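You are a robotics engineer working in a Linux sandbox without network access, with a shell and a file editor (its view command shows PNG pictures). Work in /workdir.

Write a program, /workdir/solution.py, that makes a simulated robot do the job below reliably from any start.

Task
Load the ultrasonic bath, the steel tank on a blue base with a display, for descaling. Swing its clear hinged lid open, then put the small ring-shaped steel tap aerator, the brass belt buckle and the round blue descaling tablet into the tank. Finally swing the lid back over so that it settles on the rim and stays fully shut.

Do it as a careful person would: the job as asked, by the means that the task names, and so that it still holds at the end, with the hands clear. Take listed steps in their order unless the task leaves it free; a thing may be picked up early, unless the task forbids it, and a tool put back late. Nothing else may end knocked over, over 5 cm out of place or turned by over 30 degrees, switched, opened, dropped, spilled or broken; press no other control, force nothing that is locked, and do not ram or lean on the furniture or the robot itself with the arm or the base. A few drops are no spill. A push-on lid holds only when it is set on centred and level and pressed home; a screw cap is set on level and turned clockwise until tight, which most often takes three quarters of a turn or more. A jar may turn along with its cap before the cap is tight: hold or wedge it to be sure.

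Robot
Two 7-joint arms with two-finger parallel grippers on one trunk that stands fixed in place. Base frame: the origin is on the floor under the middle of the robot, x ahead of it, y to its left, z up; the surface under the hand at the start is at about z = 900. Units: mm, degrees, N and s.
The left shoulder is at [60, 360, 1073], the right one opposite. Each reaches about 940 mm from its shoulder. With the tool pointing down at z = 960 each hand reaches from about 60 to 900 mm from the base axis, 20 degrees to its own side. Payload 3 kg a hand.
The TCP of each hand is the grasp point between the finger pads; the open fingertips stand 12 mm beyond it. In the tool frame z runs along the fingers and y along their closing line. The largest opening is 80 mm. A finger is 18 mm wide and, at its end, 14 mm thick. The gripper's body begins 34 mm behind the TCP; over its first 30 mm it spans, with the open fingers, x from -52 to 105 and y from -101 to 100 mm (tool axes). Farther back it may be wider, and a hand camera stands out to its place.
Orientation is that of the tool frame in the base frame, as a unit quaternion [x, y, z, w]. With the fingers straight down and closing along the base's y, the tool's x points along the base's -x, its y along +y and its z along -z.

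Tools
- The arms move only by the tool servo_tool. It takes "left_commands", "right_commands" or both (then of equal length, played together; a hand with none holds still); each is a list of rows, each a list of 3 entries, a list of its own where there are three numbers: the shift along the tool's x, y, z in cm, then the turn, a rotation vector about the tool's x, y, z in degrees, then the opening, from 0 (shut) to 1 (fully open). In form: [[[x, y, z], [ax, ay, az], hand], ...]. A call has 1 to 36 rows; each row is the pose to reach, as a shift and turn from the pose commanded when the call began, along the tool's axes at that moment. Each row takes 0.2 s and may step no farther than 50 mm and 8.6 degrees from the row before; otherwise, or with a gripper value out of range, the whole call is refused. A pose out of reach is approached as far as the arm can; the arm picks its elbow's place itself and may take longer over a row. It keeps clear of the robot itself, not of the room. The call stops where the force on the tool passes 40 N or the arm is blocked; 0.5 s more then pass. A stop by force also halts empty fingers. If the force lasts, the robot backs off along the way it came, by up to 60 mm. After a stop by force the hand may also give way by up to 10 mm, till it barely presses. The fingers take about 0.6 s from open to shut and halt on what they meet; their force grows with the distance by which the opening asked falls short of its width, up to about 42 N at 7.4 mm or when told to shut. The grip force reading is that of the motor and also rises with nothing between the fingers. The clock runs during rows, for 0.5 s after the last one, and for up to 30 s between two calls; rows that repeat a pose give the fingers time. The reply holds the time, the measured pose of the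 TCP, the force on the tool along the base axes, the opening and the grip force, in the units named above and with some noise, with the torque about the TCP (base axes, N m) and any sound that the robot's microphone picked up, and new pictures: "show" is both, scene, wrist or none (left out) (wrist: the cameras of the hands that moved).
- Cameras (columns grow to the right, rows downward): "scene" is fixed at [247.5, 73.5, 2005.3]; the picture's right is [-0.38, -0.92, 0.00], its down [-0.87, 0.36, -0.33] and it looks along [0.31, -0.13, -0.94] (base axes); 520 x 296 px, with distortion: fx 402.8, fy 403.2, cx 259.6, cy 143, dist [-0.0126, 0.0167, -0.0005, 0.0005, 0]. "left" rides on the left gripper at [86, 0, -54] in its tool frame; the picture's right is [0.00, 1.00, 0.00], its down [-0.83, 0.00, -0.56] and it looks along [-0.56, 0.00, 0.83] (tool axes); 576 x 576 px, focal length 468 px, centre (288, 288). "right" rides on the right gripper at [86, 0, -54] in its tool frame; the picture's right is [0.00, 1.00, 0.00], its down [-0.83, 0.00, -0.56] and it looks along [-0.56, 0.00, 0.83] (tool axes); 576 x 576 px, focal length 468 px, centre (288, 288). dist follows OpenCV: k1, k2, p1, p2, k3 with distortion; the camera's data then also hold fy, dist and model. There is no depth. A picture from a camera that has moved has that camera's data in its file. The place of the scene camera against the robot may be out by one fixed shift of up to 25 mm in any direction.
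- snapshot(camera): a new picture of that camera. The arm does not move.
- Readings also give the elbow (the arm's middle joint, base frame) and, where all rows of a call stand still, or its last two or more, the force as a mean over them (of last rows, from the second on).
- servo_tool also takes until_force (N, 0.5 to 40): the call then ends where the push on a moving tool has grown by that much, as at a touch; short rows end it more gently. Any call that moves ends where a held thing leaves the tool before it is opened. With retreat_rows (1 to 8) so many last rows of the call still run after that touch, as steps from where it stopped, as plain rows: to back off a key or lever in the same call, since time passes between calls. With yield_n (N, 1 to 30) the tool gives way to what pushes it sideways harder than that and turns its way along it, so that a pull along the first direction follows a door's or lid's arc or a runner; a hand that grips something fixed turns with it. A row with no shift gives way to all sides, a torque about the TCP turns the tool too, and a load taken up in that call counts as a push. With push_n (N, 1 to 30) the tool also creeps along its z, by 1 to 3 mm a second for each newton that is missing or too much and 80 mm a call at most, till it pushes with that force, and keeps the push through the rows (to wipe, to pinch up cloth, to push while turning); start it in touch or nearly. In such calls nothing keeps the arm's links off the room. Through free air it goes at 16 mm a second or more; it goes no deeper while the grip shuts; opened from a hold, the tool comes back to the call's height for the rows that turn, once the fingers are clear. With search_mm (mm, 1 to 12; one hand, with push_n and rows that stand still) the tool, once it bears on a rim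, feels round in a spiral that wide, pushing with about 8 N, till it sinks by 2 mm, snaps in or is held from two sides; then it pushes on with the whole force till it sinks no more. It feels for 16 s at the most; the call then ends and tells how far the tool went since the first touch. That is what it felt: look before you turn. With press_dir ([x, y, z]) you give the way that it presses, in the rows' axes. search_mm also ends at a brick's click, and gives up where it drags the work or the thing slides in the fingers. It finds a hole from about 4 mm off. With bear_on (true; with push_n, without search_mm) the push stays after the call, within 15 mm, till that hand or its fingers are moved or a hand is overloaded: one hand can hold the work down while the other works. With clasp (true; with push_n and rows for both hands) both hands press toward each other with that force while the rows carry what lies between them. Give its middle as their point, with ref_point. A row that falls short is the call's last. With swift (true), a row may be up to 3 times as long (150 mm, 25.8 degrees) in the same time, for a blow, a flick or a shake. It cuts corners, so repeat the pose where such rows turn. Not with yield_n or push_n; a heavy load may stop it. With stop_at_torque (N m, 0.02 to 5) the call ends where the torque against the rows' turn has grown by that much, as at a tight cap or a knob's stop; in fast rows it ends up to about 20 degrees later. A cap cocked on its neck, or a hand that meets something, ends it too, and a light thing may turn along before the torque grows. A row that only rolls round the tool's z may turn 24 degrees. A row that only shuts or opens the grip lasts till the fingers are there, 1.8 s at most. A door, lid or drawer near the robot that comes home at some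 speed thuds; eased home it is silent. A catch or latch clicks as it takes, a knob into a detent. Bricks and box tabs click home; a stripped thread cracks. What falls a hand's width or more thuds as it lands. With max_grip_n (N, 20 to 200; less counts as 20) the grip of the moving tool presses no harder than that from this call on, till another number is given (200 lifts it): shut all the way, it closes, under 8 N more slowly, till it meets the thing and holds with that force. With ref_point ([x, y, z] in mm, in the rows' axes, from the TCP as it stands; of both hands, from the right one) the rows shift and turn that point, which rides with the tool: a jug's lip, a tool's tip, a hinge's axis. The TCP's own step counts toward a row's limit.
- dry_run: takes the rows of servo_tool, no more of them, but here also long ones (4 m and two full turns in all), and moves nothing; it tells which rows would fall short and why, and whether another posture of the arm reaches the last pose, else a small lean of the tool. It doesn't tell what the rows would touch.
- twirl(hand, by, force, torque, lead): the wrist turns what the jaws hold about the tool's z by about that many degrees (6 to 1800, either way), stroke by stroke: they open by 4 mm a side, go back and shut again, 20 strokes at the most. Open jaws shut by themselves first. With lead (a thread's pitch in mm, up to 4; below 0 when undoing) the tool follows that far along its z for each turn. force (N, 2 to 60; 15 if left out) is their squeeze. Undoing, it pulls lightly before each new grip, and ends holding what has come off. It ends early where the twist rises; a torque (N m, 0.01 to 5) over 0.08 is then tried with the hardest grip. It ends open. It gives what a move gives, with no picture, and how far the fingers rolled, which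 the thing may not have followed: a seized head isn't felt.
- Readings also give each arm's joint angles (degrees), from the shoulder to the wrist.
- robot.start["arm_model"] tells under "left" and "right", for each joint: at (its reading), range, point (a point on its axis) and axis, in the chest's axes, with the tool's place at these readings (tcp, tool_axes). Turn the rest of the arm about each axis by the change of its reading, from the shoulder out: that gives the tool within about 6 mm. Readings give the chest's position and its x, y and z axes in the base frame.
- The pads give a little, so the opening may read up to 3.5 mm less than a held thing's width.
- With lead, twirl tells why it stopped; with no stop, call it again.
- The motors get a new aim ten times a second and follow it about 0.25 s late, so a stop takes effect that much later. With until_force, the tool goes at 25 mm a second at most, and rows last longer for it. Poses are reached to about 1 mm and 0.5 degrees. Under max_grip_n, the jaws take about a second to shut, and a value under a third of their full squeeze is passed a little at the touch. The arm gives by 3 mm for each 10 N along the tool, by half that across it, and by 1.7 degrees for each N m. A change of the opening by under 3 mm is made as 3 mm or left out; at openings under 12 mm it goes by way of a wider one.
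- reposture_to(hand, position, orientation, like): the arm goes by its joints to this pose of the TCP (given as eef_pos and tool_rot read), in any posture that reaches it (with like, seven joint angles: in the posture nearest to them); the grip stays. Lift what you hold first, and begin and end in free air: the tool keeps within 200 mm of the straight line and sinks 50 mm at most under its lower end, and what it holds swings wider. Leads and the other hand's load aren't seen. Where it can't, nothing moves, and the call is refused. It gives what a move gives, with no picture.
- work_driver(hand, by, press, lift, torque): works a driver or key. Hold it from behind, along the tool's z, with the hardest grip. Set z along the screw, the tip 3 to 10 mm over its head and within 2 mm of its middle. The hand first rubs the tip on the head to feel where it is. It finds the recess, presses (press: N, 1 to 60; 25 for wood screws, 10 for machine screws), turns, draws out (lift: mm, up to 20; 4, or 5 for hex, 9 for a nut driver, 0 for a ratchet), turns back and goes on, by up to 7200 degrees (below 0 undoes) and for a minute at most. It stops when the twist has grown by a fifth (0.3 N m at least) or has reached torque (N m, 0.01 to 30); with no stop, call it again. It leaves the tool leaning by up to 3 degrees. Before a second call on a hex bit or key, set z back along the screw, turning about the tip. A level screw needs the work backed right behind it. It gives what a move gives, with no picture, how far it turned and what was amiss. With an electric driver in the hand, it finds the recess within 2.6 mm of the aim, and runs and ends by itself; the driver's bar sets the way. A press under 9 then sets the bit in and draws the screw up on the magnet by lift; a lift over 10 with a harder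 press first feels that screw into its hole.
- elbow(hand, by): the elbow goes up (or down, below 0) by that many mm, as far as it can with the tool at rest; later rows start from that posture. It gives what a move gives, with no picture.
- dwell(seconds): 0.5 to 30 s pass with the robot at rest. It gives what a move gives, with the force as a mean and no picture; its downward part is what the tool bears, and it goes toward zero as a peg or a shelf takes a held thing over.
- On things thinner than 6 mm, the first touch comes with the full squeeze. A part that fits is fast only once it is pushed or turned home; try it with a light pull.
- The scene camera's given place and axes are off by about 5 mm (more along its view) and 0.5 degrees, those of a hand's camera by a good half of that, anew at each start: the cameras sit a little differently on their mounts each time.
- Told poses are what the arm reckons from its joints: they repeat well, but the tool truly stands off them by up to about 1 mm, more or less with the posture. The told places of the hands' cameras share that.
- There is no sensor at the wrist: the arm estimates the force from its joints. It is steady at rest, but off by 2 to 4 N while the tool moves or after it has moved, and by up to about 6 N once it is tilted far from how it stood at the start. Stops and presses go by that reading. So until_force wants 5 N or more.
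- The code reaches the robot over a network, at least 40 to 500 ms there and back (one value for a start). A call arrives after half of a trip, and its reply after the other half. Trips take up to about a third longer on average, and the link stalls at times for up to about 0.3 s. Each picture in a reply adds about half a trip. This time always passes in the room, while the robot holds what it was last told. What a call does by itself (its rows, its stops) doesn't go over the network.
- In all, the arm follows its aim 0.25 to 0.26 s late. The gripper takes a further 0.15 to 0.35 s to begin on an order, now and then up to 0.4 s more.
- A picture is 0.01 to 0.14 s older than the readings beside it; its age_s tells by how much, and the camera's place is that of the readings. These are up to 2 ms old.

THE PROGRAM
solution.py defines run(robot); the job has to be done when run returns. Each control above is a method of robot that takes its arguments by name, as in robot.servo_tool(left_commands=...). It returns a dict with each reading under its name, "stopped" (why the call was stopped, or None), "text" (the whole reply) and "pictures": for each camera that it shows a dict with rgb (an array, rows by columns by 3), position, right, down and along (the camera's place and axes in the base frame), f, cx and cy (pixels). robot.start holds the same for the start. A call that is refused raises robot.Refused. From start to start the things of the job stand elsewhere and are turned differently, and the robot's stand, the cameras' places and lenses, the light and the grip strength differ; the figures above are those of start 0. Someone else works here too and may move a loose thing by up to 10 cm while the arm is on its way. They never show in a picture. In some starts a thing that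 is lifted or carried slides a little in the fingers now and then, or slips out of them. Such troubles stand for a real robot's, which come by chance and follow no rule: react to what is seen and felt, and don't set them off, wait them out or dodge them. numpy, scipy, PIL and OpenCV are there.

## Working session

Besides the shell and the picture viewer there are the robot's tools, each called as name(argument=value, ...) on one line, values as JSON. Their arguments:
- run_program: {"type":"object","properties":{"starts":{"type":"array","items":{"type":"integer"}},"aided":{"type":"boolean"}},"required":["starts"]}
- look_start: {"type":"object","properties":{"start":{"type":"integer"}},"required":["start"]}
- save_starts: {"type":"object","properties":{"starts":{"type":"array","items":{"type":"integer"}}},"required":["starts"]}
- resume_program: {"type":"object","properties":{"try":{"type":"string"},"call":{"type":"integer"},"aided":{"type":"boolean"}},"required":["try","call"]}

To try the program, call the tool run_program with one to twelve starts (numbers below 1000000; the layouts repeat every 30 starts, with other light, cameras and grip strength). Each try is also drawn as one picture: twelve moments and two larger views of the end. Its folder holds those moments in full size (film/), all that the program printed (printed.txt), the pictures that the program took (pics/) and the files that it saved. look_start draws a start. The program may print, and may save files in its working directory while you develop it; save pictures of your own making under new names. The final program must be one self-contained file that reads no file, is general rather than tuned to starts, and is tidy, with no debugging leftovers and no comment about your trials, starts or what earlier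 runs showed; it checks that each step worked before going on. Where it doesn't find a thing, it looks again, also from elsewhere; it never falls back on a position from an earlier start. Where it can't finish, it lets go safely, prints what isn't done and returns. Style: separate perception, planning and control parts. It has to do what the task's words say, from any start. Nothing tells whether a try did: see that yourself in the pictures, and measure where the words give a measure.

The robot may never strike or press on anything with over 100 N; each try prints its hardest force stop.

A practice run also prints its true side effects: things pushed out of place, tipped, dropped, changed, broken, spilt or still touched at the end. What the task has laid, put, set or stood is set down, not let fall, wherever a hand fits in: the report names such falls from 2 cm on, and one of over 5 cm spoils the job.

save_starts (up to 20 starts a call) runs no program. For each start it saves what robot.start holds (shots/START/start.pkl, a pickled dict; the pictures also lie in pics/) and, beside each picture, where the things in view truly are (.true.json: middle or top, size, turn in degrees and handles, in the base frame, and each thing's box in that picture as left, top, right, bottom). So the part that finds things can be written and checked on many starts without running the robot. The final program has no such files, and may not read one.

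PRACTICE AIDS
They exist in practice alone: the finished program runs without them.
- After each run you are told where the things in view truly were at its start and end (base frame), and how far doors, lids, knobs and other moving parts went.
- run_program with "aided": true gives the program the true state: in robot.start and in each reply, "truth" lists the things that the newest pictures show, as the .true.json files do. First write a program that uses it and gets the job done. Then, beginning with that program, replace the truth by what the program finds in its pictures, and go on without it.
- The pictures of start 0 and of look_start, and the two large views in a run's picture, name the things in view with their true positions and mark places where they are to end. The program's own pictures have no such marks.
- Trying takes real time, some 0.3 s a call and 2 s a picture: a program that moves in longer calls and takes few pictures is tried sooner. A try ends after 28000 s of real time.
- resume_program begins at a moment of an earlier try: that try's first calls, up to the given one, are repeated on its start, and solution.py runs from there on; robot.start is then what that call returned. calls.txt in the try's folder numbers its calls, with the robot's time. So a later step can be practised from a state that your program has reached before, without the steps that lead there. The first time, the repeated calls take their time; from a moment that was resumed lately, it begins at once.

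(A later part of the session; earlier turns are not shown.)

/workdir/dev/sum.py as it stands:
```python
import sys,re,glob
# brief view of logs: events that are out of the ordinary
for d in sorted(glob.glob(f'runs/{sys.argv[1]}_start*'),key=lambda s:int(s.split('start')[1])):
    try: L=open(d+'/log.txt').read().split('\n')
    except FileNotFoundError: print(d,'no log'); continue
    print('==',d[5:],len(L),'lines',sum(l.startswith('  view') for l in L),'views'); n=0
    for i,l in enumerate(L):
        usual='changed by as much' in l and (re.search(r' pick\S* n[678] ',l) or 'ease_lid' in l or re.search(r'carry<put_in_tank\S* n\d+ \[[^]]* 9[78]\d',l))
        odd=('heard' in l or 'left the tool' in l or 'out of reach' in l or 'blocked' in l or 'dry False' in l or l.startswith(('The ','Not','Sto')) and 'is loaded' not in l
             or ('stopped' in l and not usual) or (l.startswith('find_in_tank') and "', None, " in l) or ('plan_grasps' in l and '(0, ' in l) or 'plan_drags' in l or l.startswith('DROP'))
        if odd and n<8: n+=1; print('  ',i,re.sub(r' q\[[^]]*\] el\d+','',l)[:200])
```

run_program(starts=[60,61,62,63,64,65,66,70,71,72,74,79], aided=true)

```text
start 60: the program ran to its end; ended at 267 s after 108 calls; force stops 0; side effects: none; picture: runs/019_start60/film.png
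truly, at the start (base frame, mm): ultrasonic bath lid middle [745.0, 80.0, 1041.0], turned to -0.0 degrees (shut 0.0, open 105.0); tap aerator middle [782.0, 240.0, 908.0], turned 102.0 degrees; ultrasonic bath top [750.0, 80.0, 954.0], turned -90.0 degrees; brass belt buckle middle [561.0, 100.0, 904.0], turned -70.0 degrees; descaling tablet middle [415.0, -225.0, 908.0], turned 170.0 degrees; ultrasonic bath time button middle [652.0, 150.0, 946.0], slid to -0.0 (shut 0.0, open 3.0)
truly, at the end (base frame, mm): ultrasonic bath lid middle [743.0, 82.0, 1041.0], turned to -0.0 degrees (shut 0.0, open 105.0); tap aerator middle [721.0, 137.0, 962.0], turned -157.0 degrees; ultrasonic bath top [748.0, 82.0, 954.0], turned -90.0 degrees; brass belt buckle middle [732.0, 36.0, 958.0], turned -89.0 degrees; descaling tablet middle [752.0, 121.0, 962.0], turned 173.0 degrees; wind-up torch crank middle [567.0, -558.0, 966.0], turned to 0.0 degrees (shut 0.0, open 360.0); sponge middle [550.0, 350.0, 916.0]; battery tester button middle [576.0, -334.0, 927.0], slid to -0.0 (shut 0.0, open 3.0); nail brush middle [510.0, 560.0, 917.0], turned -75.0 degrees; wind-up torch switch switch middle [609.0, -501.0, 941.0], turned to -0.0 degrees (shut 0.0, open 20.0); battery tester middle [610.0, -360.0, 919.0], turned -90.0 degrees; wind-up torch middle [601.0, -535.0, 920.0], turned -104.0 degrees; battery charger refresh button middle [575.0, -200.0, 925.0], slid to -0.0 (shut 0.0, open 3.0); yellow duster middle [387.0, 118.0, 901.0], its own corners [[256.0, 235.0, 901.0], [268.0, -4.0, 901.0], [510.0, 6.0, 901.0], [498.0, 245.0, 901.0]], 100% lying open
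truly, parts that move: ultrasonic bath lid turns from 0 (shut) to 105 (open) degrees: -0 at the start, -0 to 101.5 on the way, -0 at the end; ultrasonic bath time button slides from 0 (shut) to 3 (open) mm: -0 at the start, -0 to -0 on the way, -0 at the end; battery charger refresh button slides from 0 (shut) to 3 (open) mm: -0 at the start, -0 to -0 on the way, -0 at the end; battery tester button slides from 0 (shut) to 3 (open) mm: -0 at the start, -0 to -0 on the way, -0 at the end; wind-up torch switch switch turns from 0 (shut) to 20 (open) degrees: -0 at the start, -0 to -0 on the way, -0 at the end; ultrasonic bath start button slides from 0 (shut) to 3 (open) mm: -0 at the start, -0 to -0 on the way, -0 at the end; tea towel holder bottom arm turns from 0 (shut) to 80 (open) degrees: 8 at the start, 8 to 8 on the way, 8 at the end; crank washer crank turns from 0 (shut) to 360 (open) degrees: 0 at the start, 0 to 0 on the way, 0 at the end
The bath is loaded and its lid is shut.

start 61: the program ran to its end; ended at 251 s after 120 calls; force stops 0; side effects: none; picture: runs/019_start61/film.png
truly, at the start (base frame, mm): ultrasonic bath lid middle [745.0, 80.0, 1041.0], turned to -0.0 degrees (shut 0.0, open 105.0); tap aerator middle [466.0, 269.0, 908.0], turned -39.0 degrees; ultrasonic bath top [750.0, 80.0, 954.0], turned -90.0 degrees; brass belt buckle middle [559.0, 162.0, 904.0], turned 18.0 degrees; descaling tablet middle [339.0, -128.0, 908.0], turned 134.0 degrees; tea towel holder bottom arm middle [906.0, 166.0, 1557.0], turned to 8.0 degrees (shut 0.0, open 80.0)
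truly, at the end (base frame, mm): ultrasonic bath lid middle [747.0, 81.0, 1041.0], turned to -0.0 degrees (shut 0.0, open 105.0); tap aerator middle [727.0, 138.0, 962.0], turned 66.0 degrees; ultrasonic bath top [752.0, 81.0, 954.0], turned -91.0 degrees; brass belt buckle middle [734.0, 35.0, 958.0], turned -2.0 degrees; descaling tablet middle [758.0, 114.0, 962.0], turned 103.0 degrees; wind-up torch crank middle [568.0, -558.0, 966.0], turned to 0.0 degrees (shut 0.0, open 360.0); sponge middle [550.0, 350.0, 916.0]; battery tester button middle [576.0, -334.0, 927.0], slid to -0.0 (shut 0.0, open 3.0); wind-up torch switch switch middle [609.0, -501.0, 941.0], turned to -0.0 degrees (shut 0.0, open 20.0); battery tester middle [610.0, -360.0, 919.0], turned -90.0 degrees; wind-up torch middle [601.0, -535.0, 920.0], turned -104.0 degrees; battery charger refresh button middle [575.0, -200.0, 925.0], slid to -0.0 (shut 0.0, open 3.0); yellow duster middle [387.0, 119.0, 901.0], its own corners [[256.0, 235.0, 901.0], [268.0, -4.0, 901.0], [510.0, 6.0, 901.0], [498.0, 245.0, 901.0]], 100% lying open
truly, parts that move: ultrasonic bath lid turns from 0 (shut) to 105 (open) degrees: -0 at the start, -0 to 101.6 on the way, -0 at the end; tea towel holder bottom arm turns from 0 (shut) to 80 (open) degrees: 8 at the start, 8 to 8 on the way, 8 at the end; battery charger refresh button slides from 0 (shut) to 3 (open) mm: -0 at the start, -0 to -0 on the way, -0 at the end; battery tester button slides from 0 (shut) to 3 (open) mm: -0 at the start, -0 to -0 on the way, -0 at the end; wind-up torch switch switch turns from 0 (shut) to 20 (open) degrees: -0 at the start, -0 to -0 on the way, -0 at the end; ultrasonic bath time button slides from 0 (shut) to 3 (open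) mm: -0 at the start, -0 to -0 on the way, -0 at the end; ultrasonic bath start button slides from 0 (shut) to 3 (open) mm: -0 at the start, -0 to -0 on the way, -0 at the end; left top drawer slides from 0 (shut) to 380 (open) mm: 0 at the start, 0 to 0 on the way, 0 at the end
The bath is loaded and its lid is shut.

start 62: the program ran to its end; ended at 261 s after 106 calls; force stops 0; side effects: none; picture: runs/019_start62/film.png
truly, at the start (base frame, mm): ultrasonic bath lid middle [745.0, 80.0, 1041.0], turned to -0.0 degrees (shut 0.0, open 105.0); tap aerator middle [645.0, 260.0, 908.0], turned 170.0 degrees; ultrasonic bath top [750.0, 80.0, 954.0], turned -90.0 degrees; brass belt buckle middle [560.0, 114.0, 904.0], turned -16.0 degrees; descaling tablet middle [301.0, -26.0, 908.0], turned 178.0 degrees
truly, at the end (base frame, mm): ultrasonic bath lid middle [735.0, 83.0, 1041.0], turned to -0.0 degrees (shut 0.0, open 105.0); tap aerator middle [714.0, 138.0, 962.0], turned -100.0 degrees; ultrasonic bath top [740.0, 83.0, 954.0], turned -90.0 degrees; brass belt buckle middle [725.0, 33.0, 958.0], turned -1.0 degrees; descaling tablet middle [741.0, 116.0, 962.0], turned -92.0 degrees; wind-up torch crank middle [568.0, -558.0, 966.0], turned to 0.0 degrees (shut 0.0, open 360.0); sponge middle [550.0, 350.0, 916.0]; battery tester button middle [576.0, -334.0, 927.0], slid to -0.0 (shut 0.0, open 3.0); nail brush middle [510.0, 560.0, 917.0], turned -75.0 degrees; wind-up torch switch switch middle [609.0, -501.0, 941.0], turned to -0.0 degrees (shut 0.0, open 20.0); battery tester middle [610.0, -360.0, 919.0], turned -90.0 degrees; wind-up torch middle [601.0, -535.0, 920.0], turned -104.0 degrees; battery charger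 refresh button middle [575.0, -200.0, 925.0], slid to -0.0 (shut 0.0, open 3.0); yellow duster middle [387.0, 119.0, 901.0], its own corners [[256.0, 235.0, 901.0], [268.0, -4.0, 901.0], [510.0, 6.0, 901.0], [498.0, 245.0, 901.0]], 100% lying open
truly, parts that move: ultrasonic bath lid turns from 0 (shut) to 105 (open) degrees: -0 at the start, -0 to 101.9 on the way, -0 at the end; battery charger refresh button slides from 0 (shut) to 3 (open) mm: -0 at the start, -0 to -0 on the way, -0 at the end; battery tester button slides from 0 (shut) to 3 (open) mm: -0 at the start, -0 to -0 on the way, -0 at the end; wind-up torch crank turns from 0 (shut) to 360 (open) degrees: 0 at the start, 0 to 0 on the way, 0 at the end; wind-up torch switch switch turns from 0 (shut) to 20 (open) degrees: -0 at the start, -0 to -0 on the way, -0 at the end; ultrasonic bath time button slides from 0 (shut) to 3 (open) mm: -0 at the start, -0 to -0 on the way, -0 at the end; ultrasonic bath start button slides from 0 (shut) to 3 (open) mm: -0 at the start, -0 to -0 on the way, -0 at the end; tea towel holder bottom arm turns from 0 (shut) to 80 (open) degrees: 8 at the start, 8 to 8 on the way, 8 at the end
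The bath is loaded and its lid is shut.

start 63: the program ran to its end; ended at 268 s after 109 calls; force stops 0; side effects: none; picture: runs/019_start63/film.png
truly, at the start (base frame, mm): ultrasonic bath lid middle [745.0, 80.0, 1041.0], turned to -0.0 degrees (shut 0.0, open 105.0); tap aerator middle [658.0, 240.0, 908.0], turned 88.0 degrees; ultrasonic bath top [750.0, 80.0, 954.0], turned -90.0 degrees; brass belt buckle middle [425.0, -43.0, 904.0], turned -170.0 degrees; descaling tablet middle [535.0, -108.0, 908.0], turned -120.0 degrees
truly, at the end (base frame, mm): ultrasonic bath lid middle [740.0, 79.0, 1041.0], turned to -0.0 degrees (shut 0.0, open 105.0); tap aerator middle [720.0, 133.0, 962.0], turned 158.0 degrees; ultrasonic bath top [745.0, 79.0, 954.0], turned -90.0 degrees; brass belt buckle middle [728.0, 31.0, 958.0], turned -89.0 degrees; descaling tablet middle [749.0, 118.0, 962.0], turned -58.0 degrees; wind-up torch crank middle [567.0, -558.0, 966.0], turned to 0.0 degrees (shut 0.0, open 360.0); sponge middle [550.0, 350.0, 916.0]; battery tester button middle [576.0, -334.0, 927.0], slid to -0.0 (shut 0.0, open 3.0); nail brush middle [510.0, 560.0, 917.0], turned -75.0 degrees; wind-up torch switch switch middle [609.0, -501.0, 941.0], turned to -0.0 degrees (shut 0.0, open 20.0); battery tester middle [610.0, -360.0, 919.0], turned -90.0 degrees; wind-up torch middle [601.0, -535.0, 920.0], turned -104.0 degrees; battery charger refresh button middle [575.0, -200.0, 925.0], slid to -0.0 (shut 0.0, open 3.0); yellow duster middle [387.0, 118.0, 901.0], its own corners [[256.0, 235.0, 901.0], [268.0, -4.0, 901.0], [510.0, 6.0, 901.0], [498.0, 245.0, 901.0]], 100% lying open
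truly, parts that move: ultrasonic bath lid turns from 0 (shut) to 105 (open) degrees: -0 at the start, -0 to 101.6 on the way, -0 at the end; battery charger refresh button slides from 0 (shut) to 3 (open) mm: -0 at the start, -0 to -0 on the way, -0 at the end; battery tester button slides from 0 (shut) to 3 (open) mm: -0 at the start, -0 to -0 on the way, -0 at the end; wind-up torch switch switch turns from 0 (shut) to 20 (open) degrees: -0 at the start, -0 to -0 on the way, -0 at the end; ultrasonic bath time button slides from 0 (shut) to 3 (open) mm: -0 at the start, -0 to -0 on the way, -0 at the end; ultrasonic bath start button slides from 0 (shut) to 3 (open) mm: -0 at the start, -0 to -0 on the way, -0 at the end; left top drawer slides from 0 (shut) to 380 (open) mm: 0 at the start, 0 to 0 on the way, 0 at the end; crank washer crank turns from 0 (shut) to 360 (open) degrees: 0 at the start, 0 to 0 on the way, 0 at the end
The bath is loaded and its lid is shut.

start 64: the program ran to its end; ended at 420 s after 183 calls; force stops 0; side effects: brass belt buckle was dropped, not set down; brass belt buckle was let fall 20 cm into its place; picture: runs/019_start64/film.png
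truly, at the start (base frame, mm): ultrasonic bath lid middle [695.0, 80.0, 1041.0], turned to -0.0 degrees (shut 0.0, open 105.0); tap aerator middle [522.0, 263.0, 908.0], turned 66.0 degrees; ultrasonic bath top [700.0, 80.0, 954.0], turned -90.0 degrees; brass belt buckle middle [599.0, 266.0, 904.0], turned -31.0 degrees; descaling tablet middle [363.0, -162.0, 908.0], turned 7.0 degrees
truly, at the end (base frame, mm): ultrasonic bath lid middle [692.0, 81.0, 1041.0], turned to -0.0 degrees (shut 0.0, open 105.0); ultrasonic bath top [697.0, 81.0, 954.0], turned -90.0 degrees; brass belt buckle middle [538.0, 43.0, 911.0], turned -29.0 degrees; descaling tablet middle [698.0, 116.0, 962.0], turned 0.0 degrees; wind-up torch crank middle [517.0, -558.0, 966.0], turned to 0.0 degrees (shut 0.0, open 360.0); sponge middle [500.0, 350.0, 916.0]; battery tester button middle [526.0, -334.0, 927.0], slid to -0.0 (shut 0.0, open 3.0); wind-up torch switch switch middle [559.0, -501.0, 941.0], turned to -0.0 degrees (shut 0.0, open 20.0); nail brush middle [460.0, 560.0, 917.0], turned -75.0 degrees; battery tester middle [560.0, -360.0, 919.0], turned -90.0 degrees; wind-up torch middle [551.0, -535.0, 920.0], turned -104.0 degrees; battery charger refresh button middle [525.0, -200.0, 925.0], slid to -0.0 (shut 0.0, open 3.0); battery charger middle [580.0, -200.0, 918.0], turned -90.0 degrees; ultrasonic bath time button middle [599.0, 151.0, 946.0], slid to -0.0 (shut 0.0, open 3.0); yellow sponge middle [640.0, 560.0, 916.0]
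truly, parts that move: ultrasonic bath lid turns from 0 (shut) to 105 (open) degrees: -0 at the start, -0 to 102.1 on the way, -0 at the end; ultrasonic bath time button slides from 0 (shut) to 3 (open) mm: -0 at the start, -0 to -0 on the way, -0 at the end; battery charger refresh button slides from 0 (shut) to 3 (open) mm: -0 at the start, -0 to -0 on the way, -0 at the end; battery tester button slides from 0 (shut) to 3 (open) mm: -0 at the start, -0 to -0 on the way, -0 at the end; wind-up torch crank turns from 0 (shut) to 360 (open) degrees: 0 at the start, 0 to 0 on the way, 0 at the end; wind-up torch switch switch turns from 0 (shut) to 20 (open) degrees: -0 at the start, -0 to -0 on the way, -0 at the end; ultrasonic bath start button slides from 0 (shut) to 3 (open) mm: -0 at the start, -0 to -0 on the way, -0 at the end; left top drawer slides from 0 (shut) to 380 (open) mm: 0 at the start, 0 to 0 on the way, 0 at the end
The belt buckle slipped out of the fingers.
Not done, or not seen to be: put in the belt buckle.

start 65: the program ran to its end; ended at 290 s after 114 calls; force stops 0; side effects: none; picture: runs/019_start65/film.png
truly, at the start (base frame, mm): ultrasonic bath lid middle [795.0, -20.0, 1041.0], turned to -0.0 degrees (shut 0.0, open 105.0); tap aerator middle [585.0, 92.0, 908.0], turned 170.0 degrees; brass belt buckle middle [604.0, 9.0, 904.0], turned -46.0 degrees; descaling tablet middle [533.0, -333.0, 908.0], turned 86.0 degrees
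truly, at the end (base frame, mm): ultrasonic bath lid middle [796.0, -22.0, 1041.0], turned to -0.0 degrees (shut 0.0, open 105.0); tap aerator middle [777.0, -86.0, 962.0], turned 154.0 degrees; ultrasonic bath top [801.0, -22.0, 954.0], turned -91.0 degrees; brass belt buckle middle [787.0, 11.0, 958.0], turned -31.0 degrees; descaling tablet middle [808.0, -56.0, 962.0], turned 84.0 degrees; battery tester button middle [626.0, -434.0, 927.0], slid to -0.0 (shut 0.0, open 3.0); battery charger refresh button middle [625.0, -300.0, 925.0], slid to -0.0 (shut 0.0, open 3.0); sponge middle [600.0, 250.0, 916.0]; battery tester middle [660.0, -460.0, 919.0], turned -90.0 degrees; wind-up torch crank middle [617.0, -658.0, 966.0], turned to 0.0 degrees (shut 0.0, open 360.0)
truly, parts that move: ultrasonic bath lid turns from 0 (shut) to 105 (open) degrees: -0 at the start, -0 to 102.2 on the way, -0 at the end; battery tester button slides from 0 (shut) to 3 (open) mm: -0 at the start, -0 to -0 on the way, -0 at the end; battery charger refresh button slides from 0 (shut) to 3 (open) mm: -0 at the start, -0 to -0 on the way, -0 at the end; ultrasonic bath start button slides from 0 (shut) to 3 (open) mm: -0 at the start, -0 to -0 on the way, -0 at the end; ultrasonic bath time button slides from 0 (shut) to 3 (open) mm: -0 at the start, -0 to -0 on the way, -0 at the end; left top drawer slides from 0 (shut) to 380 (open) mm: 0 at the start, 0 to 0 on the way, 0 at the end; crank washer crank turns from 0 (shut) to 360 (open) degrees: 0 at the start, 0 to 0 on the way, 0 at the end; wind-up torch crank turns from 0 (shut) to 360 (open) degrees: 0 at the start, 0 to 0 on the way, 0 at the end
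The bath is loaded and its lid is shut.

start 66: the program ran to its end; ended at 244 s after 120 calls; force stops 0; side effects: none; picture: runs/019_start66/film.png
truly, at the start (base frame, mm): ultrasonic bath lid middle [695.0, 30.0, 1041.0], turned to -0.0 degrees (shut 0.0, open 105.0); tap aerator middle [534.0, 155.0, 908.0], turned 80.0 degrees; ultrasonic bath top [700.0, 30.0, 954.0], turned -90.0 degrees; brass belt buckle middle [533.0, 67.0, 904.0], turned 74.0 degrees; descaling tablet middle [460.0, -178.0, 908.0], turned -52.0 degrees; crank washer crank middle [840.0, 399.0, 1057.0], turned to 0.0 degrees (shut 0.0, open 360.0); sponge middle [500.0, 300.0, 916.0]
truly, at the end (base frame, mm): ultrasonic bath lid middle [691.0, 29.0, 1041.0], turned to -0.0 degrees (shut 0.0, open 105.0); tap aerator middle [670.0, 82.0, 962.0], turned 113.0 degrees; ultrasonic bath top [696.0, 29.0, 954.0], turned -90.0 degrees; brass belt buckle middle [678.0, -18.0, 958.0], turned 90.0 degrees; descaling tablet middle [698.0, 62.0, 962.0], turned -116.0 degrees; battery tester button middle [526.0, -384.0, 927.0], slid to -0.0 (shut 0.0, open 3.0); nail brush middle [460.0, 510.0, 917.0], turned -75.0 degrees; sponge middle [500.0, 300.0, 916.0]; wind-up torch crank middle [517.0, -608.0, 966.0], turned to 0.0 degrees (shut 0.0, open 360.0); battery tester middle [560.0, -410.0, 919.0], turned -90.0 degrees; wind-up torch switch switch middle [559.0, -551.0, 941.0], turned to -0.0 degrees (shut 0.0, open 20.0); battery charger refresh button middle [525.0, -250.0, 925.0], slid to -0.0 (shut 0.0, open 3.0); wind-up torch middle [551.0, -585.0, 920.0], turned -104.0 degrees; battery charger middle [580.0, -250.0, 918.0], turned -90.0 degrees
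truly, parts that move: ultrasonic bath lid turns from 0 (shut) to 105 (open) degrees: -0 at the start, -0 to 102.2 on the way, -0 at the end; crank washer crank turns from 0 (shut) to 360 (open) degrees: 0 at the start, 0 to 0 on the way, 0 at the end; battery charger refresh button slides from 0 (shut) to 3 (open) mm: -0 at the start, -0 to -0 on the way, -0 at the end; ultrasonic bath start button slides from 0 (shut) to 3 (open) mm: -0 at the start, -0 to -0 on the way, -0 at the end; battery tester button slides from 0 (shut) to 3 (open) mm: -0 at the start, -0 to -0 on the way, -0 at the end; wind-up torch crank turns from 0 (shut) to 360 (open) degrees: 0 at the start, 0 to 0 on the way, 0 at the end; wind-up torch switch switch turns from 0 (shut) to 20 (open) degrees: -0 at the start, -0 to -0 on the way, -0 at the end; ultrasonic bath time button slides from 0 (shut) to 3 (open) mm: -0 at the start, -0 to -0 on the way, -0 at the end
The bath is loaded and its lid is shut.

start 70: the program ran to its end; ended at 244 s after 110 calls; force stops 0; side effects: none; picture: runs/019_start70/film.png
truly, at the start (base frame, mm): ultrasonic bath lid middle [695.0, -20.0, 1041.0], turned to -0.0 degrees (shut 0.0, open 105.0); tap aerator middle [416.0, 170.0, 908.0], turned 135.0 degrees; ultrasonic bath top [700.0, -20.0, 954.0], turned -90.0 degrees; brass belt buckle middle [311.0, -137.0, 904.0], turned -90.0 degrees; descaling tablet middle [476.0, -290.0, 908.0], turned -82.0 degrees
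truly, at the end (base frame, mm): ultrasonic bath lid middle [695.0, -19.0, 1041.0], turned to -0.0 degrees (shut 0.0, open 105.0); tap aerator middle [674.0, 36.0, 962.0], turned -134.0 degrees; ultrasonic bath top [700.0, -19.0, 954.0], turned -90.0 degrees; brass belt buckle middle [685.0, -65.0, 958.0], turned -1.0 degrees; descaling tablet middle [701.0, 14.0, 962.0], turned -82.0 degrees; nail brush middle [460.0, 460.0, 917.0], turned -75.0 degrees; battery tester button middle [526.0, -434.0, 927.0], slid to -0.0 (shut 0.0, open 3.0); battery charger refresh button middle [525.0, -300.0, 925.0], slid to -0.0 (shut 0.0, open 3.0); battery tester middle [560.0, -460.0, 919.0], turned -90.0 degrees; sponge middle [500.0, 250.0, 916.0]; battery charger middle [580.0, -300.0, 918.0], turned -90.0 degrees; wind-up torch crank middle [518.0, -658.0, 966.0], turned to 0.0 degrees (shut 0.0, open 360.0); wind-up torch switch switch middle [559.0, -601.0, 941.0], turned to -0.0 degrees (shut 0.0, open 20.0); yellow sponge middle [640.0, 460.0, 916.0]; wind-up torch middle [551.0, -635.0, 920.0], turned -104.0 degrees
truly, parts that move: ultrasonic bath lid turns from 0 (shut) to 105 (open) degrees: -0 at the start, -0 to 102 on the way, -0 at the end; battery charger refresh button slides from 0 (shut) to 3 (open) mm: -0 at the start, -0 to -0 on the way, -0 at the end; ultrasonic bath start button slides from 0 (shut) to 3 (open) mm: -0 at the start, -0 to -0 on the way, -0 at the end; ultrasonic bath time button slides from 0 (shut) to 3 (open) mm: -0 at the start, -0 to -0 on the way, -0 at the end; left top drawer slides from 0 (shut) to 380 (open) mm: 0 at the start, 0 to 0 on the way, 0 at the end; crank washer crank turns from 0 (shut) to 360 (open) degrees: 0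 at the start, 0 to 0 on the way, 0 at the end; battery tester button slides from 0 (shut) to 3 (open) mm: -0 at the start, -0 to -0 on the way, -0 at the end; wind-up torch crank turns from 0 (shut) to 360 (open) degrees: 0 at the start, 0 to 0 on the way, 0 at the end
The bath is loaded and its lid is shut.

start 71: the program ran to its end; ended at 365 s after 169 calls; force stops 0; side effects: none; picture: runs/019_start71/film.png
truly, at the start (base frame, mm): ultrasonic bath lid middle [695.0, 80.0, 1041.0], turned to -0.0 degrees (shut 0.0, open 105.0); tap aerator middle [575.0, 269.0, 908.0], turned 41.0 degrees; ultrasonic bath top [700.0, 80.0, 954.0], turned -90.0 degrees; brass belt buckle middle [452.0, -110.0, 904.0], turned -79.0 degrees; descaling tablet middle [405.0, -247.0, 908.0], turned 108.0 degrees
truly, at the end (base frame, mm): ultrasonic bath lid middle [698.0, 83.0, 1041.0], turned to -0.0 degrees (shut 0.0, open 105.0); ultrasonic bath top [703.0, 83.0, 954.0], turned -89.0 degrees; brass belt buckle middle [688.0, 36.0, 958.0], turned 89.0 degrees; descaling tablet middle [706.0, 115.0, 962.0], turned 108.0 degrees; wind-up torch crank middle [517.0, -558.0, 966.0], turned to 0.0 degrees (shut 0.0, open 360.0); sponge middle [500.0, 350.0, 916.0]; battery tester button middle [526.0, -334.0, 927.0], slid to -0.0 (shut 0.0, open 3.0); wind-up torch switch switch middle [559.0, -501.0, 941.0], turned to -0.0 degrees (shut 0.0, open 20.0); battery tester middle [560.0, -360.0, 919.0], turned -90.0 degrees; wind-up torch middle [551.0, -535.0, 920.0], turned -104.0 degrees; battery charger refresh button middle [525.0, -200.0, 925.0], slid to -0.0 (shut 0.0, open 3.0); battery charger middle [580.0, -200.0, 918.0], turned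 -90.0 degrees; yellow sponge middle [640.0, 560.0, 916.0]; ultrasonic bath time button middle [604.0, 152.0, 946.0], slid to -0.0 (shut 0.0, open 3.0)
truly, parts that move: ultrasonic bath lid turns from 0 (shut) to 105 (open) degrees: -0 at the start, -0 to 101.7 on the way, -0 at the end; ultrasonic bath time button slides from 0 (shut) to 3 (open) mm: -0 at the start, -0 to -0 on the way, -0 at the end; battery charger refresh button slides from 0 (shut) to 3 (open) mm: -0 at the start, -0 to -0 on the way, -0 at the end; battery tester button slides from 0 (shut) to 3 (open) mm: -0 at the start, -0 to -0 on the way, -0 at the end; wind-up torch crank turns from 0 (shut) to 360 (open) degrees: 0 at the start, 0 to 0 on the way, 0 at the end; wind-up torch switch switch turns from 0 (shut) to 20 (open) degrees: -0 at the start, -0 to -0 on the way, -0 at the end; ultrasonic bath start button slides from 0 (shut) to 3 (open) mm: -0 at the start, -0 to -0 on the way, -0 at the end; left top drawer slides from 0 (shut) to 380 (open) mm: 0 at the start, 0 to 0 on the way, 0 at the end
The belt buckle slipped out of the fingers.
The bath is loaded and its lid is shut.

start 72: the program ran to its end; ended at 235 s after 109 calls; force stops 0; side effects: none; picture: runs/019_start72/film.png
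truly, at the start (base frame, mm): ultrasonic bath lid middle [745.0, -20.0, 1041.0], turned to -0.0 degrees (shut 0.0, open 105.0); tap aerator middle [598.0, 126.0, 908.0], turned 140.0 degrees; brass belt buckle middle [378.0, -148.0, 904.0], turned -151.0 degrees; descaling tablet middle [463.0, -251.0, 908.0], turned -139.0 degrees
truly, at the end (base frame, mm): ultrasonic bath lid middle [742.0, -22.0, 1041.0], turned to -0.0 degrees (shut 0.0, open 105.0); tap aerator middle [723.0, 41.0, 962.0], turned 141.0 degrees; ultrasonic bath top [747.0, -22.0, 954.0], turned -91.0 degrees; brass belt buckle middle [732.0, -63.0, 958.0], turned -90.0 degrees; descaling tablet middle [751.0, 16.0, 962.0], turned -139.0 degrees; battery tester button middle [576.0, -434.0, 927.0], slid to -0.0 (shut 0.0, open 3.0); battery charger refresh button middle [575.0, -300.0, 925.0], slid to -0.0 (shut 0.0, open 3.0); sponge middle [550.0, 250.0, 916.0]; battery tester middle [610.0, -460.0, 919.0], turned -90.0 degrees; wind-up torch crank middle [567.0, -658.0, 966.0], turned to 0.0 degrees (shut 0.0, open 360.0); battery charger middle [630.0, -300.0, 918.0], turned -90.0 degrees; wind-up torch switch switch middle [609.0, -601.0, 941.0], turned to -0.0 degrees (shut 0.0, open 20.0)
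truly, parts that move: ultrasonic bath lid turns from 0 (shut) to 105 (open) degrees: -0 at the start, -0 to 102.3 on the way, -0 at the end; battery charger refresh button slides from 0 (shut) to 3 (open) mm: -0 at the start, -0 to -0 on the way, -0 at the end; ultrasonic bath start button slides from 0 (shut) to 3 (open) mm: -0 at the start, -0 to -0 on the way, -0 at the end; ultrasonic bath time button slides from 0 (shut) to 3 (open) mm: -0 at the start, -0 to -0 on the way, -0 at the end; tea towel holder bottom arm turns from 0 (shut) to 80 (open) degrees: 8 at the start, 8 to 8 on the way, 8 at the end; crank washer crank turns from 0 (shut) to 360 (open) degrees: 0 at the start, 0 to 0 on the way, 0 at the end; tea towel holder second arm turns from 0 (shut) to 80 (open) degrees: 13 at the start, 13 to 13 on the way, 13 at the end; battery tester button slides from 0 (shut) to 3 (open) mm: -0 at the start, -0 to -0 on the way, -0 at the end
The bath is loaded and its lid is shut.

start 74: the program ran to its end; ended at 353 s after 144 calls; force stops 0; side effects: none; picture: runs/019_start74/film.png
truly, at the start (base frame, mm): ultrasonic bath lid middle [745.0, 30.0, 1041.0], turned to -0.0 degrees (shut 0.0, open 105.0); tap aerator middle [617.0, 214.0, 908.0], turned -38.0 degrees; ultrasonic bath top [750.0, 30.0, 954.0], turned -90.0 degrees; brass belt buckle middle [578.0, 63.0, 904.0], turned -86.0 degrees; descaling tablet middle [463.0, -104.0, 908.0], turned 117.0 degrees; battery charger refresh button middle [575.0, -250.0, 925.0], slid to -0.0 (shut 0.0, open 3.0)
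truly, at the end (base frame, mm): ultrasonic bath lid middle [753.0, 26.0, 1041.0], turned to -0.0 degrees (shut 0.0, open 105.0); ultrasonic bath top [758.0, 25.0, 954.0], turned -91.0 degrees; brass belt buckle middle [737.0, -25.0, 958.0], turned -93.0 degrees; descaling tablet middle [760.0, 58.0, 962.0], turned 100.0 degrees; nail brush middle [510.0, 510.0, 917.0], turned -75.0 degrees; battery tester button middle [576.0, -384.0, 927.0], slid to -0.0 (shut 0.0, open 3.0); sponge middle [550.0, 300.0, 916.0]; wind-up torch crank middle [567.0, -608.0, 966.0], turned to 0.0 degrees (shut 0.0, open 360.0); battery tester middle [610.0, -410.0, 919.0], turned -90.0 degrees; battery charger refresh button middle [575.0, -250.0, 925.0], slid to -0.0 (shut 0.0, open 3.0); wind-up torch switch switch middle [609.0, -551.0, 941.0], turned to -0.0 degrees (shut 0.0, open 20.0); wind-up torch middle [601.0, -585.0, 920.0], turned -104.0 degrees; battery charger middle [630.0, -250.0, 918.0], turned -90.0 degrees
truly, parts that move: ultrasonic bath lid turns from 0 (shut) to 105 (open) degrees: -0 at the start, -0 to 101 on the way, -0 at the end; battery charger refresh button slides from 0 (shut) to 3 (open) mm: -0 at the start, -0 to -0 on the way, -0 at the end; battery tester button slides from 0 (shut) to 3 (open) mm: -0 at the start, -0 to -0 on the way, -0 at the end; wind-up torch crank turns from 0 (shut) to 360 (open) degrees: 0 at the start, 0 to 0 on the way, 0 at the end; ultrasonic bath start button slides from 0 (shut) to 3 (open) mm: -0 at the start, -0 to -0 on the way, -0 at the end; ultrasonic bath time button slides from 0 (shut) to 3 (open) mm: -0 at the start, -0 to -0 on the way, -0 at the end; left top drawer slides from 0 (shut) to 380 (open) mm: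 0 at the start, 0 to 0 on the way, 0 at the end; crank washer crank turns from 0 (shut) to 360 (open) degrees: 0 at the start, 0 to 0 on the way, 0 at the end
The descaling tablet slipped out of the fingers.
The bath is loaded and its lid is shut.

start 79: the program ran to its end; ended at 235 s after 108 calls; force stops 0; side effects: none; picture: runs/019_start79/film.png
truly, at the start (base frame, mm): ultrasonic bath lid middle [745.0, 80.0, 1041.0], turned to -0.0 degrees (shut 0.0, open 105.0); tap aerator middle [539.0, 183.0, 908.0], turned 153.0 degrees; ultrasonic bath top [750.0, 80.0, 954.0], turned -90.0 degrees; brass belt buckle middle [677.0, 282.0, 904.0], turned -174.0 degrees; descaling tablet middle [403.0, -128.0, 908.0], turned -70.0 degrees; battery charger refresh button middle [575.0, -200.0, 925.0], slid to -0.0 (shut 0.0, open 3.0)
truly, at the end (base frame, mm): ultrasonic bath lid middle [743.0, 79.0, 1041.0], turned to -0.0 degrees (shut 0.0, open 105.0); tap aerator middle [723.0, 136.0, 962.0], turned 164.0 degrees; ultrasonic bath top [748.0, 79.0, 954.0], turned -90.0 degrees; brass belt buckle middle [733.0, 32.0, 958.0], turned -91.0 degrees; descaling tablet middle [754.0, 112.0, 962.0], turned -69.0 degrees; wind-up torch crank middle [567.0, -558.0, 966.0], turned to 0.0 degrees (shut 0.0, open 360.0); sponge middle [550.0, 350.0, 916.0]; battery tester button middle [576.0, -334.0, 927.0], slid to -0.0 (shut 0.0, open 3.0); nail brush middle [510.0, 560.0, 917.0], turned -75.0 degrees; wind-up torch switch switch middle [609.0, -501.0, 941.0], turned to -0.0 degrees (shut 0.0, open 20.0); battery tester middle [610.0, -360.0, 919.0], turned -90.0 degrees; wind-up torch middle [601.0, -535.0, 920.0], turned -104.0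 degrees; battery charger refresh button middle [575.0, -200.0, 925.0], slid to -0.0 (shut 0.0, open 3.0); yellow duster middle [387.0, 118.0, 901.0], its own corners [[256.0, 235.0, 901.0], [268.0, -4.0, 901.0], [510.0, 6.0, 901.0], [498.0, 245.0, 901.0]], 100% lying open
truly, parts that move: ultrasonic bath lid turns from 0 (shut) to 105 (open) degrees: -0 at the start, -0 to 101.8 on the way, -0 at the end; battery charger refresh button slides from 0 (shut) to 3 (open) mm: -0 at the start, -0 to -0 on the way, -0 at the end; battery tester button slides from 0 (shut) to 3 (open) mm: -0 at the start, -0 to -0 on the way, -0 at the end; wind-up torch switch switch turns from 0 (shut) to 20 (open) degrees: -0 at the start, -0 to -0 on the way, -0 at the end; ultrasonic bath time button slides from 0 (shut) to 3 (open) mm: -0 at the start, -0 to -0 on the way, -0 at the end; ultrasonic bath start button slides from 0 (shut) to 3 (open) mm: -0 at the start, -0 to -0 on the way, -0 at the end; left top drawer slides from 0 (shut) to 380 (open) mm: 0 at the start, 0 to 0 on the way, 0 at the end; crank washer crank turns from 0 (shut) to 360 (open) degrees: 0 at the start, 0 to 0 on the way, 0 at the end
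The bath is loaded and its lid is shut.
```

```bash
cd /workdir && python dev/sum.py 019 | cut -c1-190; for s in 64 71 74; do echo == $s; grep -B6 "left the tool" runs/019_start$s/log.txt | grep -v "dry\|view\|find_" | sed 's/ q\[[^]]*\] el[0-9]*//' | cut -c1-160; done; grep -A12 "slipped" runs/019_start64/log.txt | grep "view\|find_" | cut -c1-160
```

```text
== 019_start60 145 lines 22 views
== 019_start61 162 lines 25 views
== 019_start62 143 lines 22 views
== 019_start63 145 lines 22 views
== 019_start64 259 lines 49 views
   74   t128 l carry<put_in_tank<load n22 [ 551.5  131.1 1130.6] [-24.   0.   0.] F[0.3, -2.0, 1.8] w0.0 ['heard: thud', 'stopped in row 18 (left hand): the held thing left the tool; the com
   76 The belt buckle slipped out of the fingers.
   258 Not done, or not seen to be: put in the belt buckle.
== 019_start65 157 lines 24 views
   62 find_in_tank (0.3s): [('tap', None, ([776.0, -86.0, 962.0], 155.0, 0))]
== 019_start66 162 lines 25 views
   32   dry False [533.5 155.5 915.5] [120.  -0.   0.]
== 019_start70 149 lines 23 views
== 019_start71 231 lines 35 views
   74   t123 r carry<put_in_tank<load n16 [ 502.     5.8 1129.4] [ 4.  0. -0.] F[-2.0, 0.0, 0.4] w7.6 ['heard: thud', 'stopped in row 13 (right hand): the held thing left the tool; the comma
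   76 The belt buckle slipped out of the fingers.
   98   t151 l pick<load n4 [435.6 -15.9 928.2] [-45.  -0.  -0.] F[-0.9, 1.7, 0.8] w79.9 ["stopped in row 3 (left hand): the force on the tool changed by as much as was asked; the commanded 
   116   t175 l pick<load n4 [436.7 -16.8 927.9] [-90.  -0.   0.] F[0.7, 0.5, 1.3] w67.7 ["stopped in row 3 (left hand): the force on the tool changed by as much as was asked; the commanded 
   127 plan_drags (0.4s): (182, (array([ -9.6, -54.2,   0. ]), array([ 0., -0.,  0.])))
   132   t200 l drag_clear<load n9 [437.4 -14.6 920.9] [ 0. -0.  0.] F[0.2, -0.1, 3.4] w0.0 ["stopped in row 9 (left hand): the force on the tool changed by as much as was asked; the command
== 019_start72 149 lines 23 views
   124 find_in_tank (0.3s): [('tap', None, ([726.0, 43.0, 962.0], 142.0, 0)), ('bel', '[734.  -61.9 954. ] yaw89 0.85', ([735.0, -62.0, 958.0], -90.0, 0)), ('des', '[755.   21.1 954. ] yaw0 
== 019_start74 198 lines 30 views
   135   t240 r carry<put_in_tank<load n18 [ 526.5 -157.  1019.3] [-60.  -0.  -0.] F[-0.1, -1.0, -0.9] w20.8 ['stopped in row 4 (right hand): the held thing left the tool; the commanded pose
   137 The descaling tablet slipped out of the fingers.
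== 019_start79 145 lines 22 views
== 64
  t115 l hover_over<pick<load n6 [599.6 266.6 984.9] [-89.   0.   0.] F[0.5, -0.8, 0.9] w80.0 
  t120 l pick<load n4 [598.2 265.  920.1] [-89.   0.  -0.] F[0.1, -1.6, 2.5] w80.0 
  t122 l pick<load n8 [598.  265.3 912.3] [-89.  -0.   0.] F[0.2, -1.3, 0.6] w80.0 ["stopped in row 7 (left hand): the force on the tool changed by as much as w
  t124 l set_fingers<grip<pick<load n3 [598.2 265.4 912.3] [-89.  -0.   0.] F[0.0, -1.2, 0.6] w59.6 
  t128 l carry<put_in_tank<load n22 [ 551.5  131.1 1130.6] [-24.   0.   0.] F[0.3, -2.0, 1.8] w0.0 ['heard: thud', 'stopped in row 18 (left hand): the held thin
== 71
  t112 r hover_over<pick<load n6 [ 451.  -109.2  985.2] [ 9.  0. -0.] F[0.1, -0.5, 1.1] w68.0 
  t116 r pick<load n4 [ 451.4 -109.3  919.6] [ 9. -0.  0.] F[-1.0, -1.8, 1.8] w68.0 
  t118 r pick<load n8 [ 451.9 -109.6  912.3] [ 9.  0. -0.] F[0.4, 0.0, 1.9] w68.0 ["stopped in row 6 (right hand): the force on the tool changed by as much as w
  t120 r set_fingers<grip<pick<load n3 [ 451.8 -109.7  912.3] [ 9.  0. -0.] F[0.4, 0.2, 1.2] w44.6 
  t123 r carry<put_in_tank<load n16 [ 502.     5.8 1129.4] [ 4.  0. -0.] F[-2.0, 0.0, 0.4] w7.6 ['heard: thud', 'stopped in row 13 (right hand): the held thing 
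== 74
  t229 r hover_over<pick<load n6 [ 526.8 -157.4  985.2] [-60.   0.  -0.] F[-0.3, -1.8, -1.1] w57.9 
  t234 r pick<load n4 [ 527.4 -156.9  923.7] [-60.   0.   0.] F[-0.2, -0.9, -0.4] w57.9 
  t236 r pick<load n6 [ 526.7 -157.   915.3] [-60.  -0.  -0.] F[-0.1, -1.3, -0.2] w57.9 
  t238 r set_fingers<grip<pick<load n3 [ 526.8 -157.   915.3] [-61.  -0.  -0.] F[-0.8, -0.8, -0.3] w36.5 
  t240 r carry<put_in_tank<load n18 [ 526.5 -157.  1019.3] [-60.  -0.  -0.] F[-0.1, -1.0, -0.9] w20.8 ['stopped in row 4 (right hand): the held thing left the t
  view 12
find_on_counter (0.4s): ('belt buckle', ['[543.5  37.1 900. ] yaw152 0.51'], ([538.0, 43.0, 911.0], -29.0, 157))
  view 13
find_on_counter (0.4s): ('belt buckle', ['[543.5  41.1 900. ] yaw152 0.58'], ([538.0, 43.0, 911.0], -29.0, 157))
find_on_counter (2.2s): ('belt buckle', ['[598. 267. 900.] yaw149 0.71'], ([538.0, 43.0, 911.0], -29.0, 157))
find_on_counter (2.1s): ('belt buckle', [], ([538.0, 43.0, 911.0], -29.0, 157))
  view 14
```

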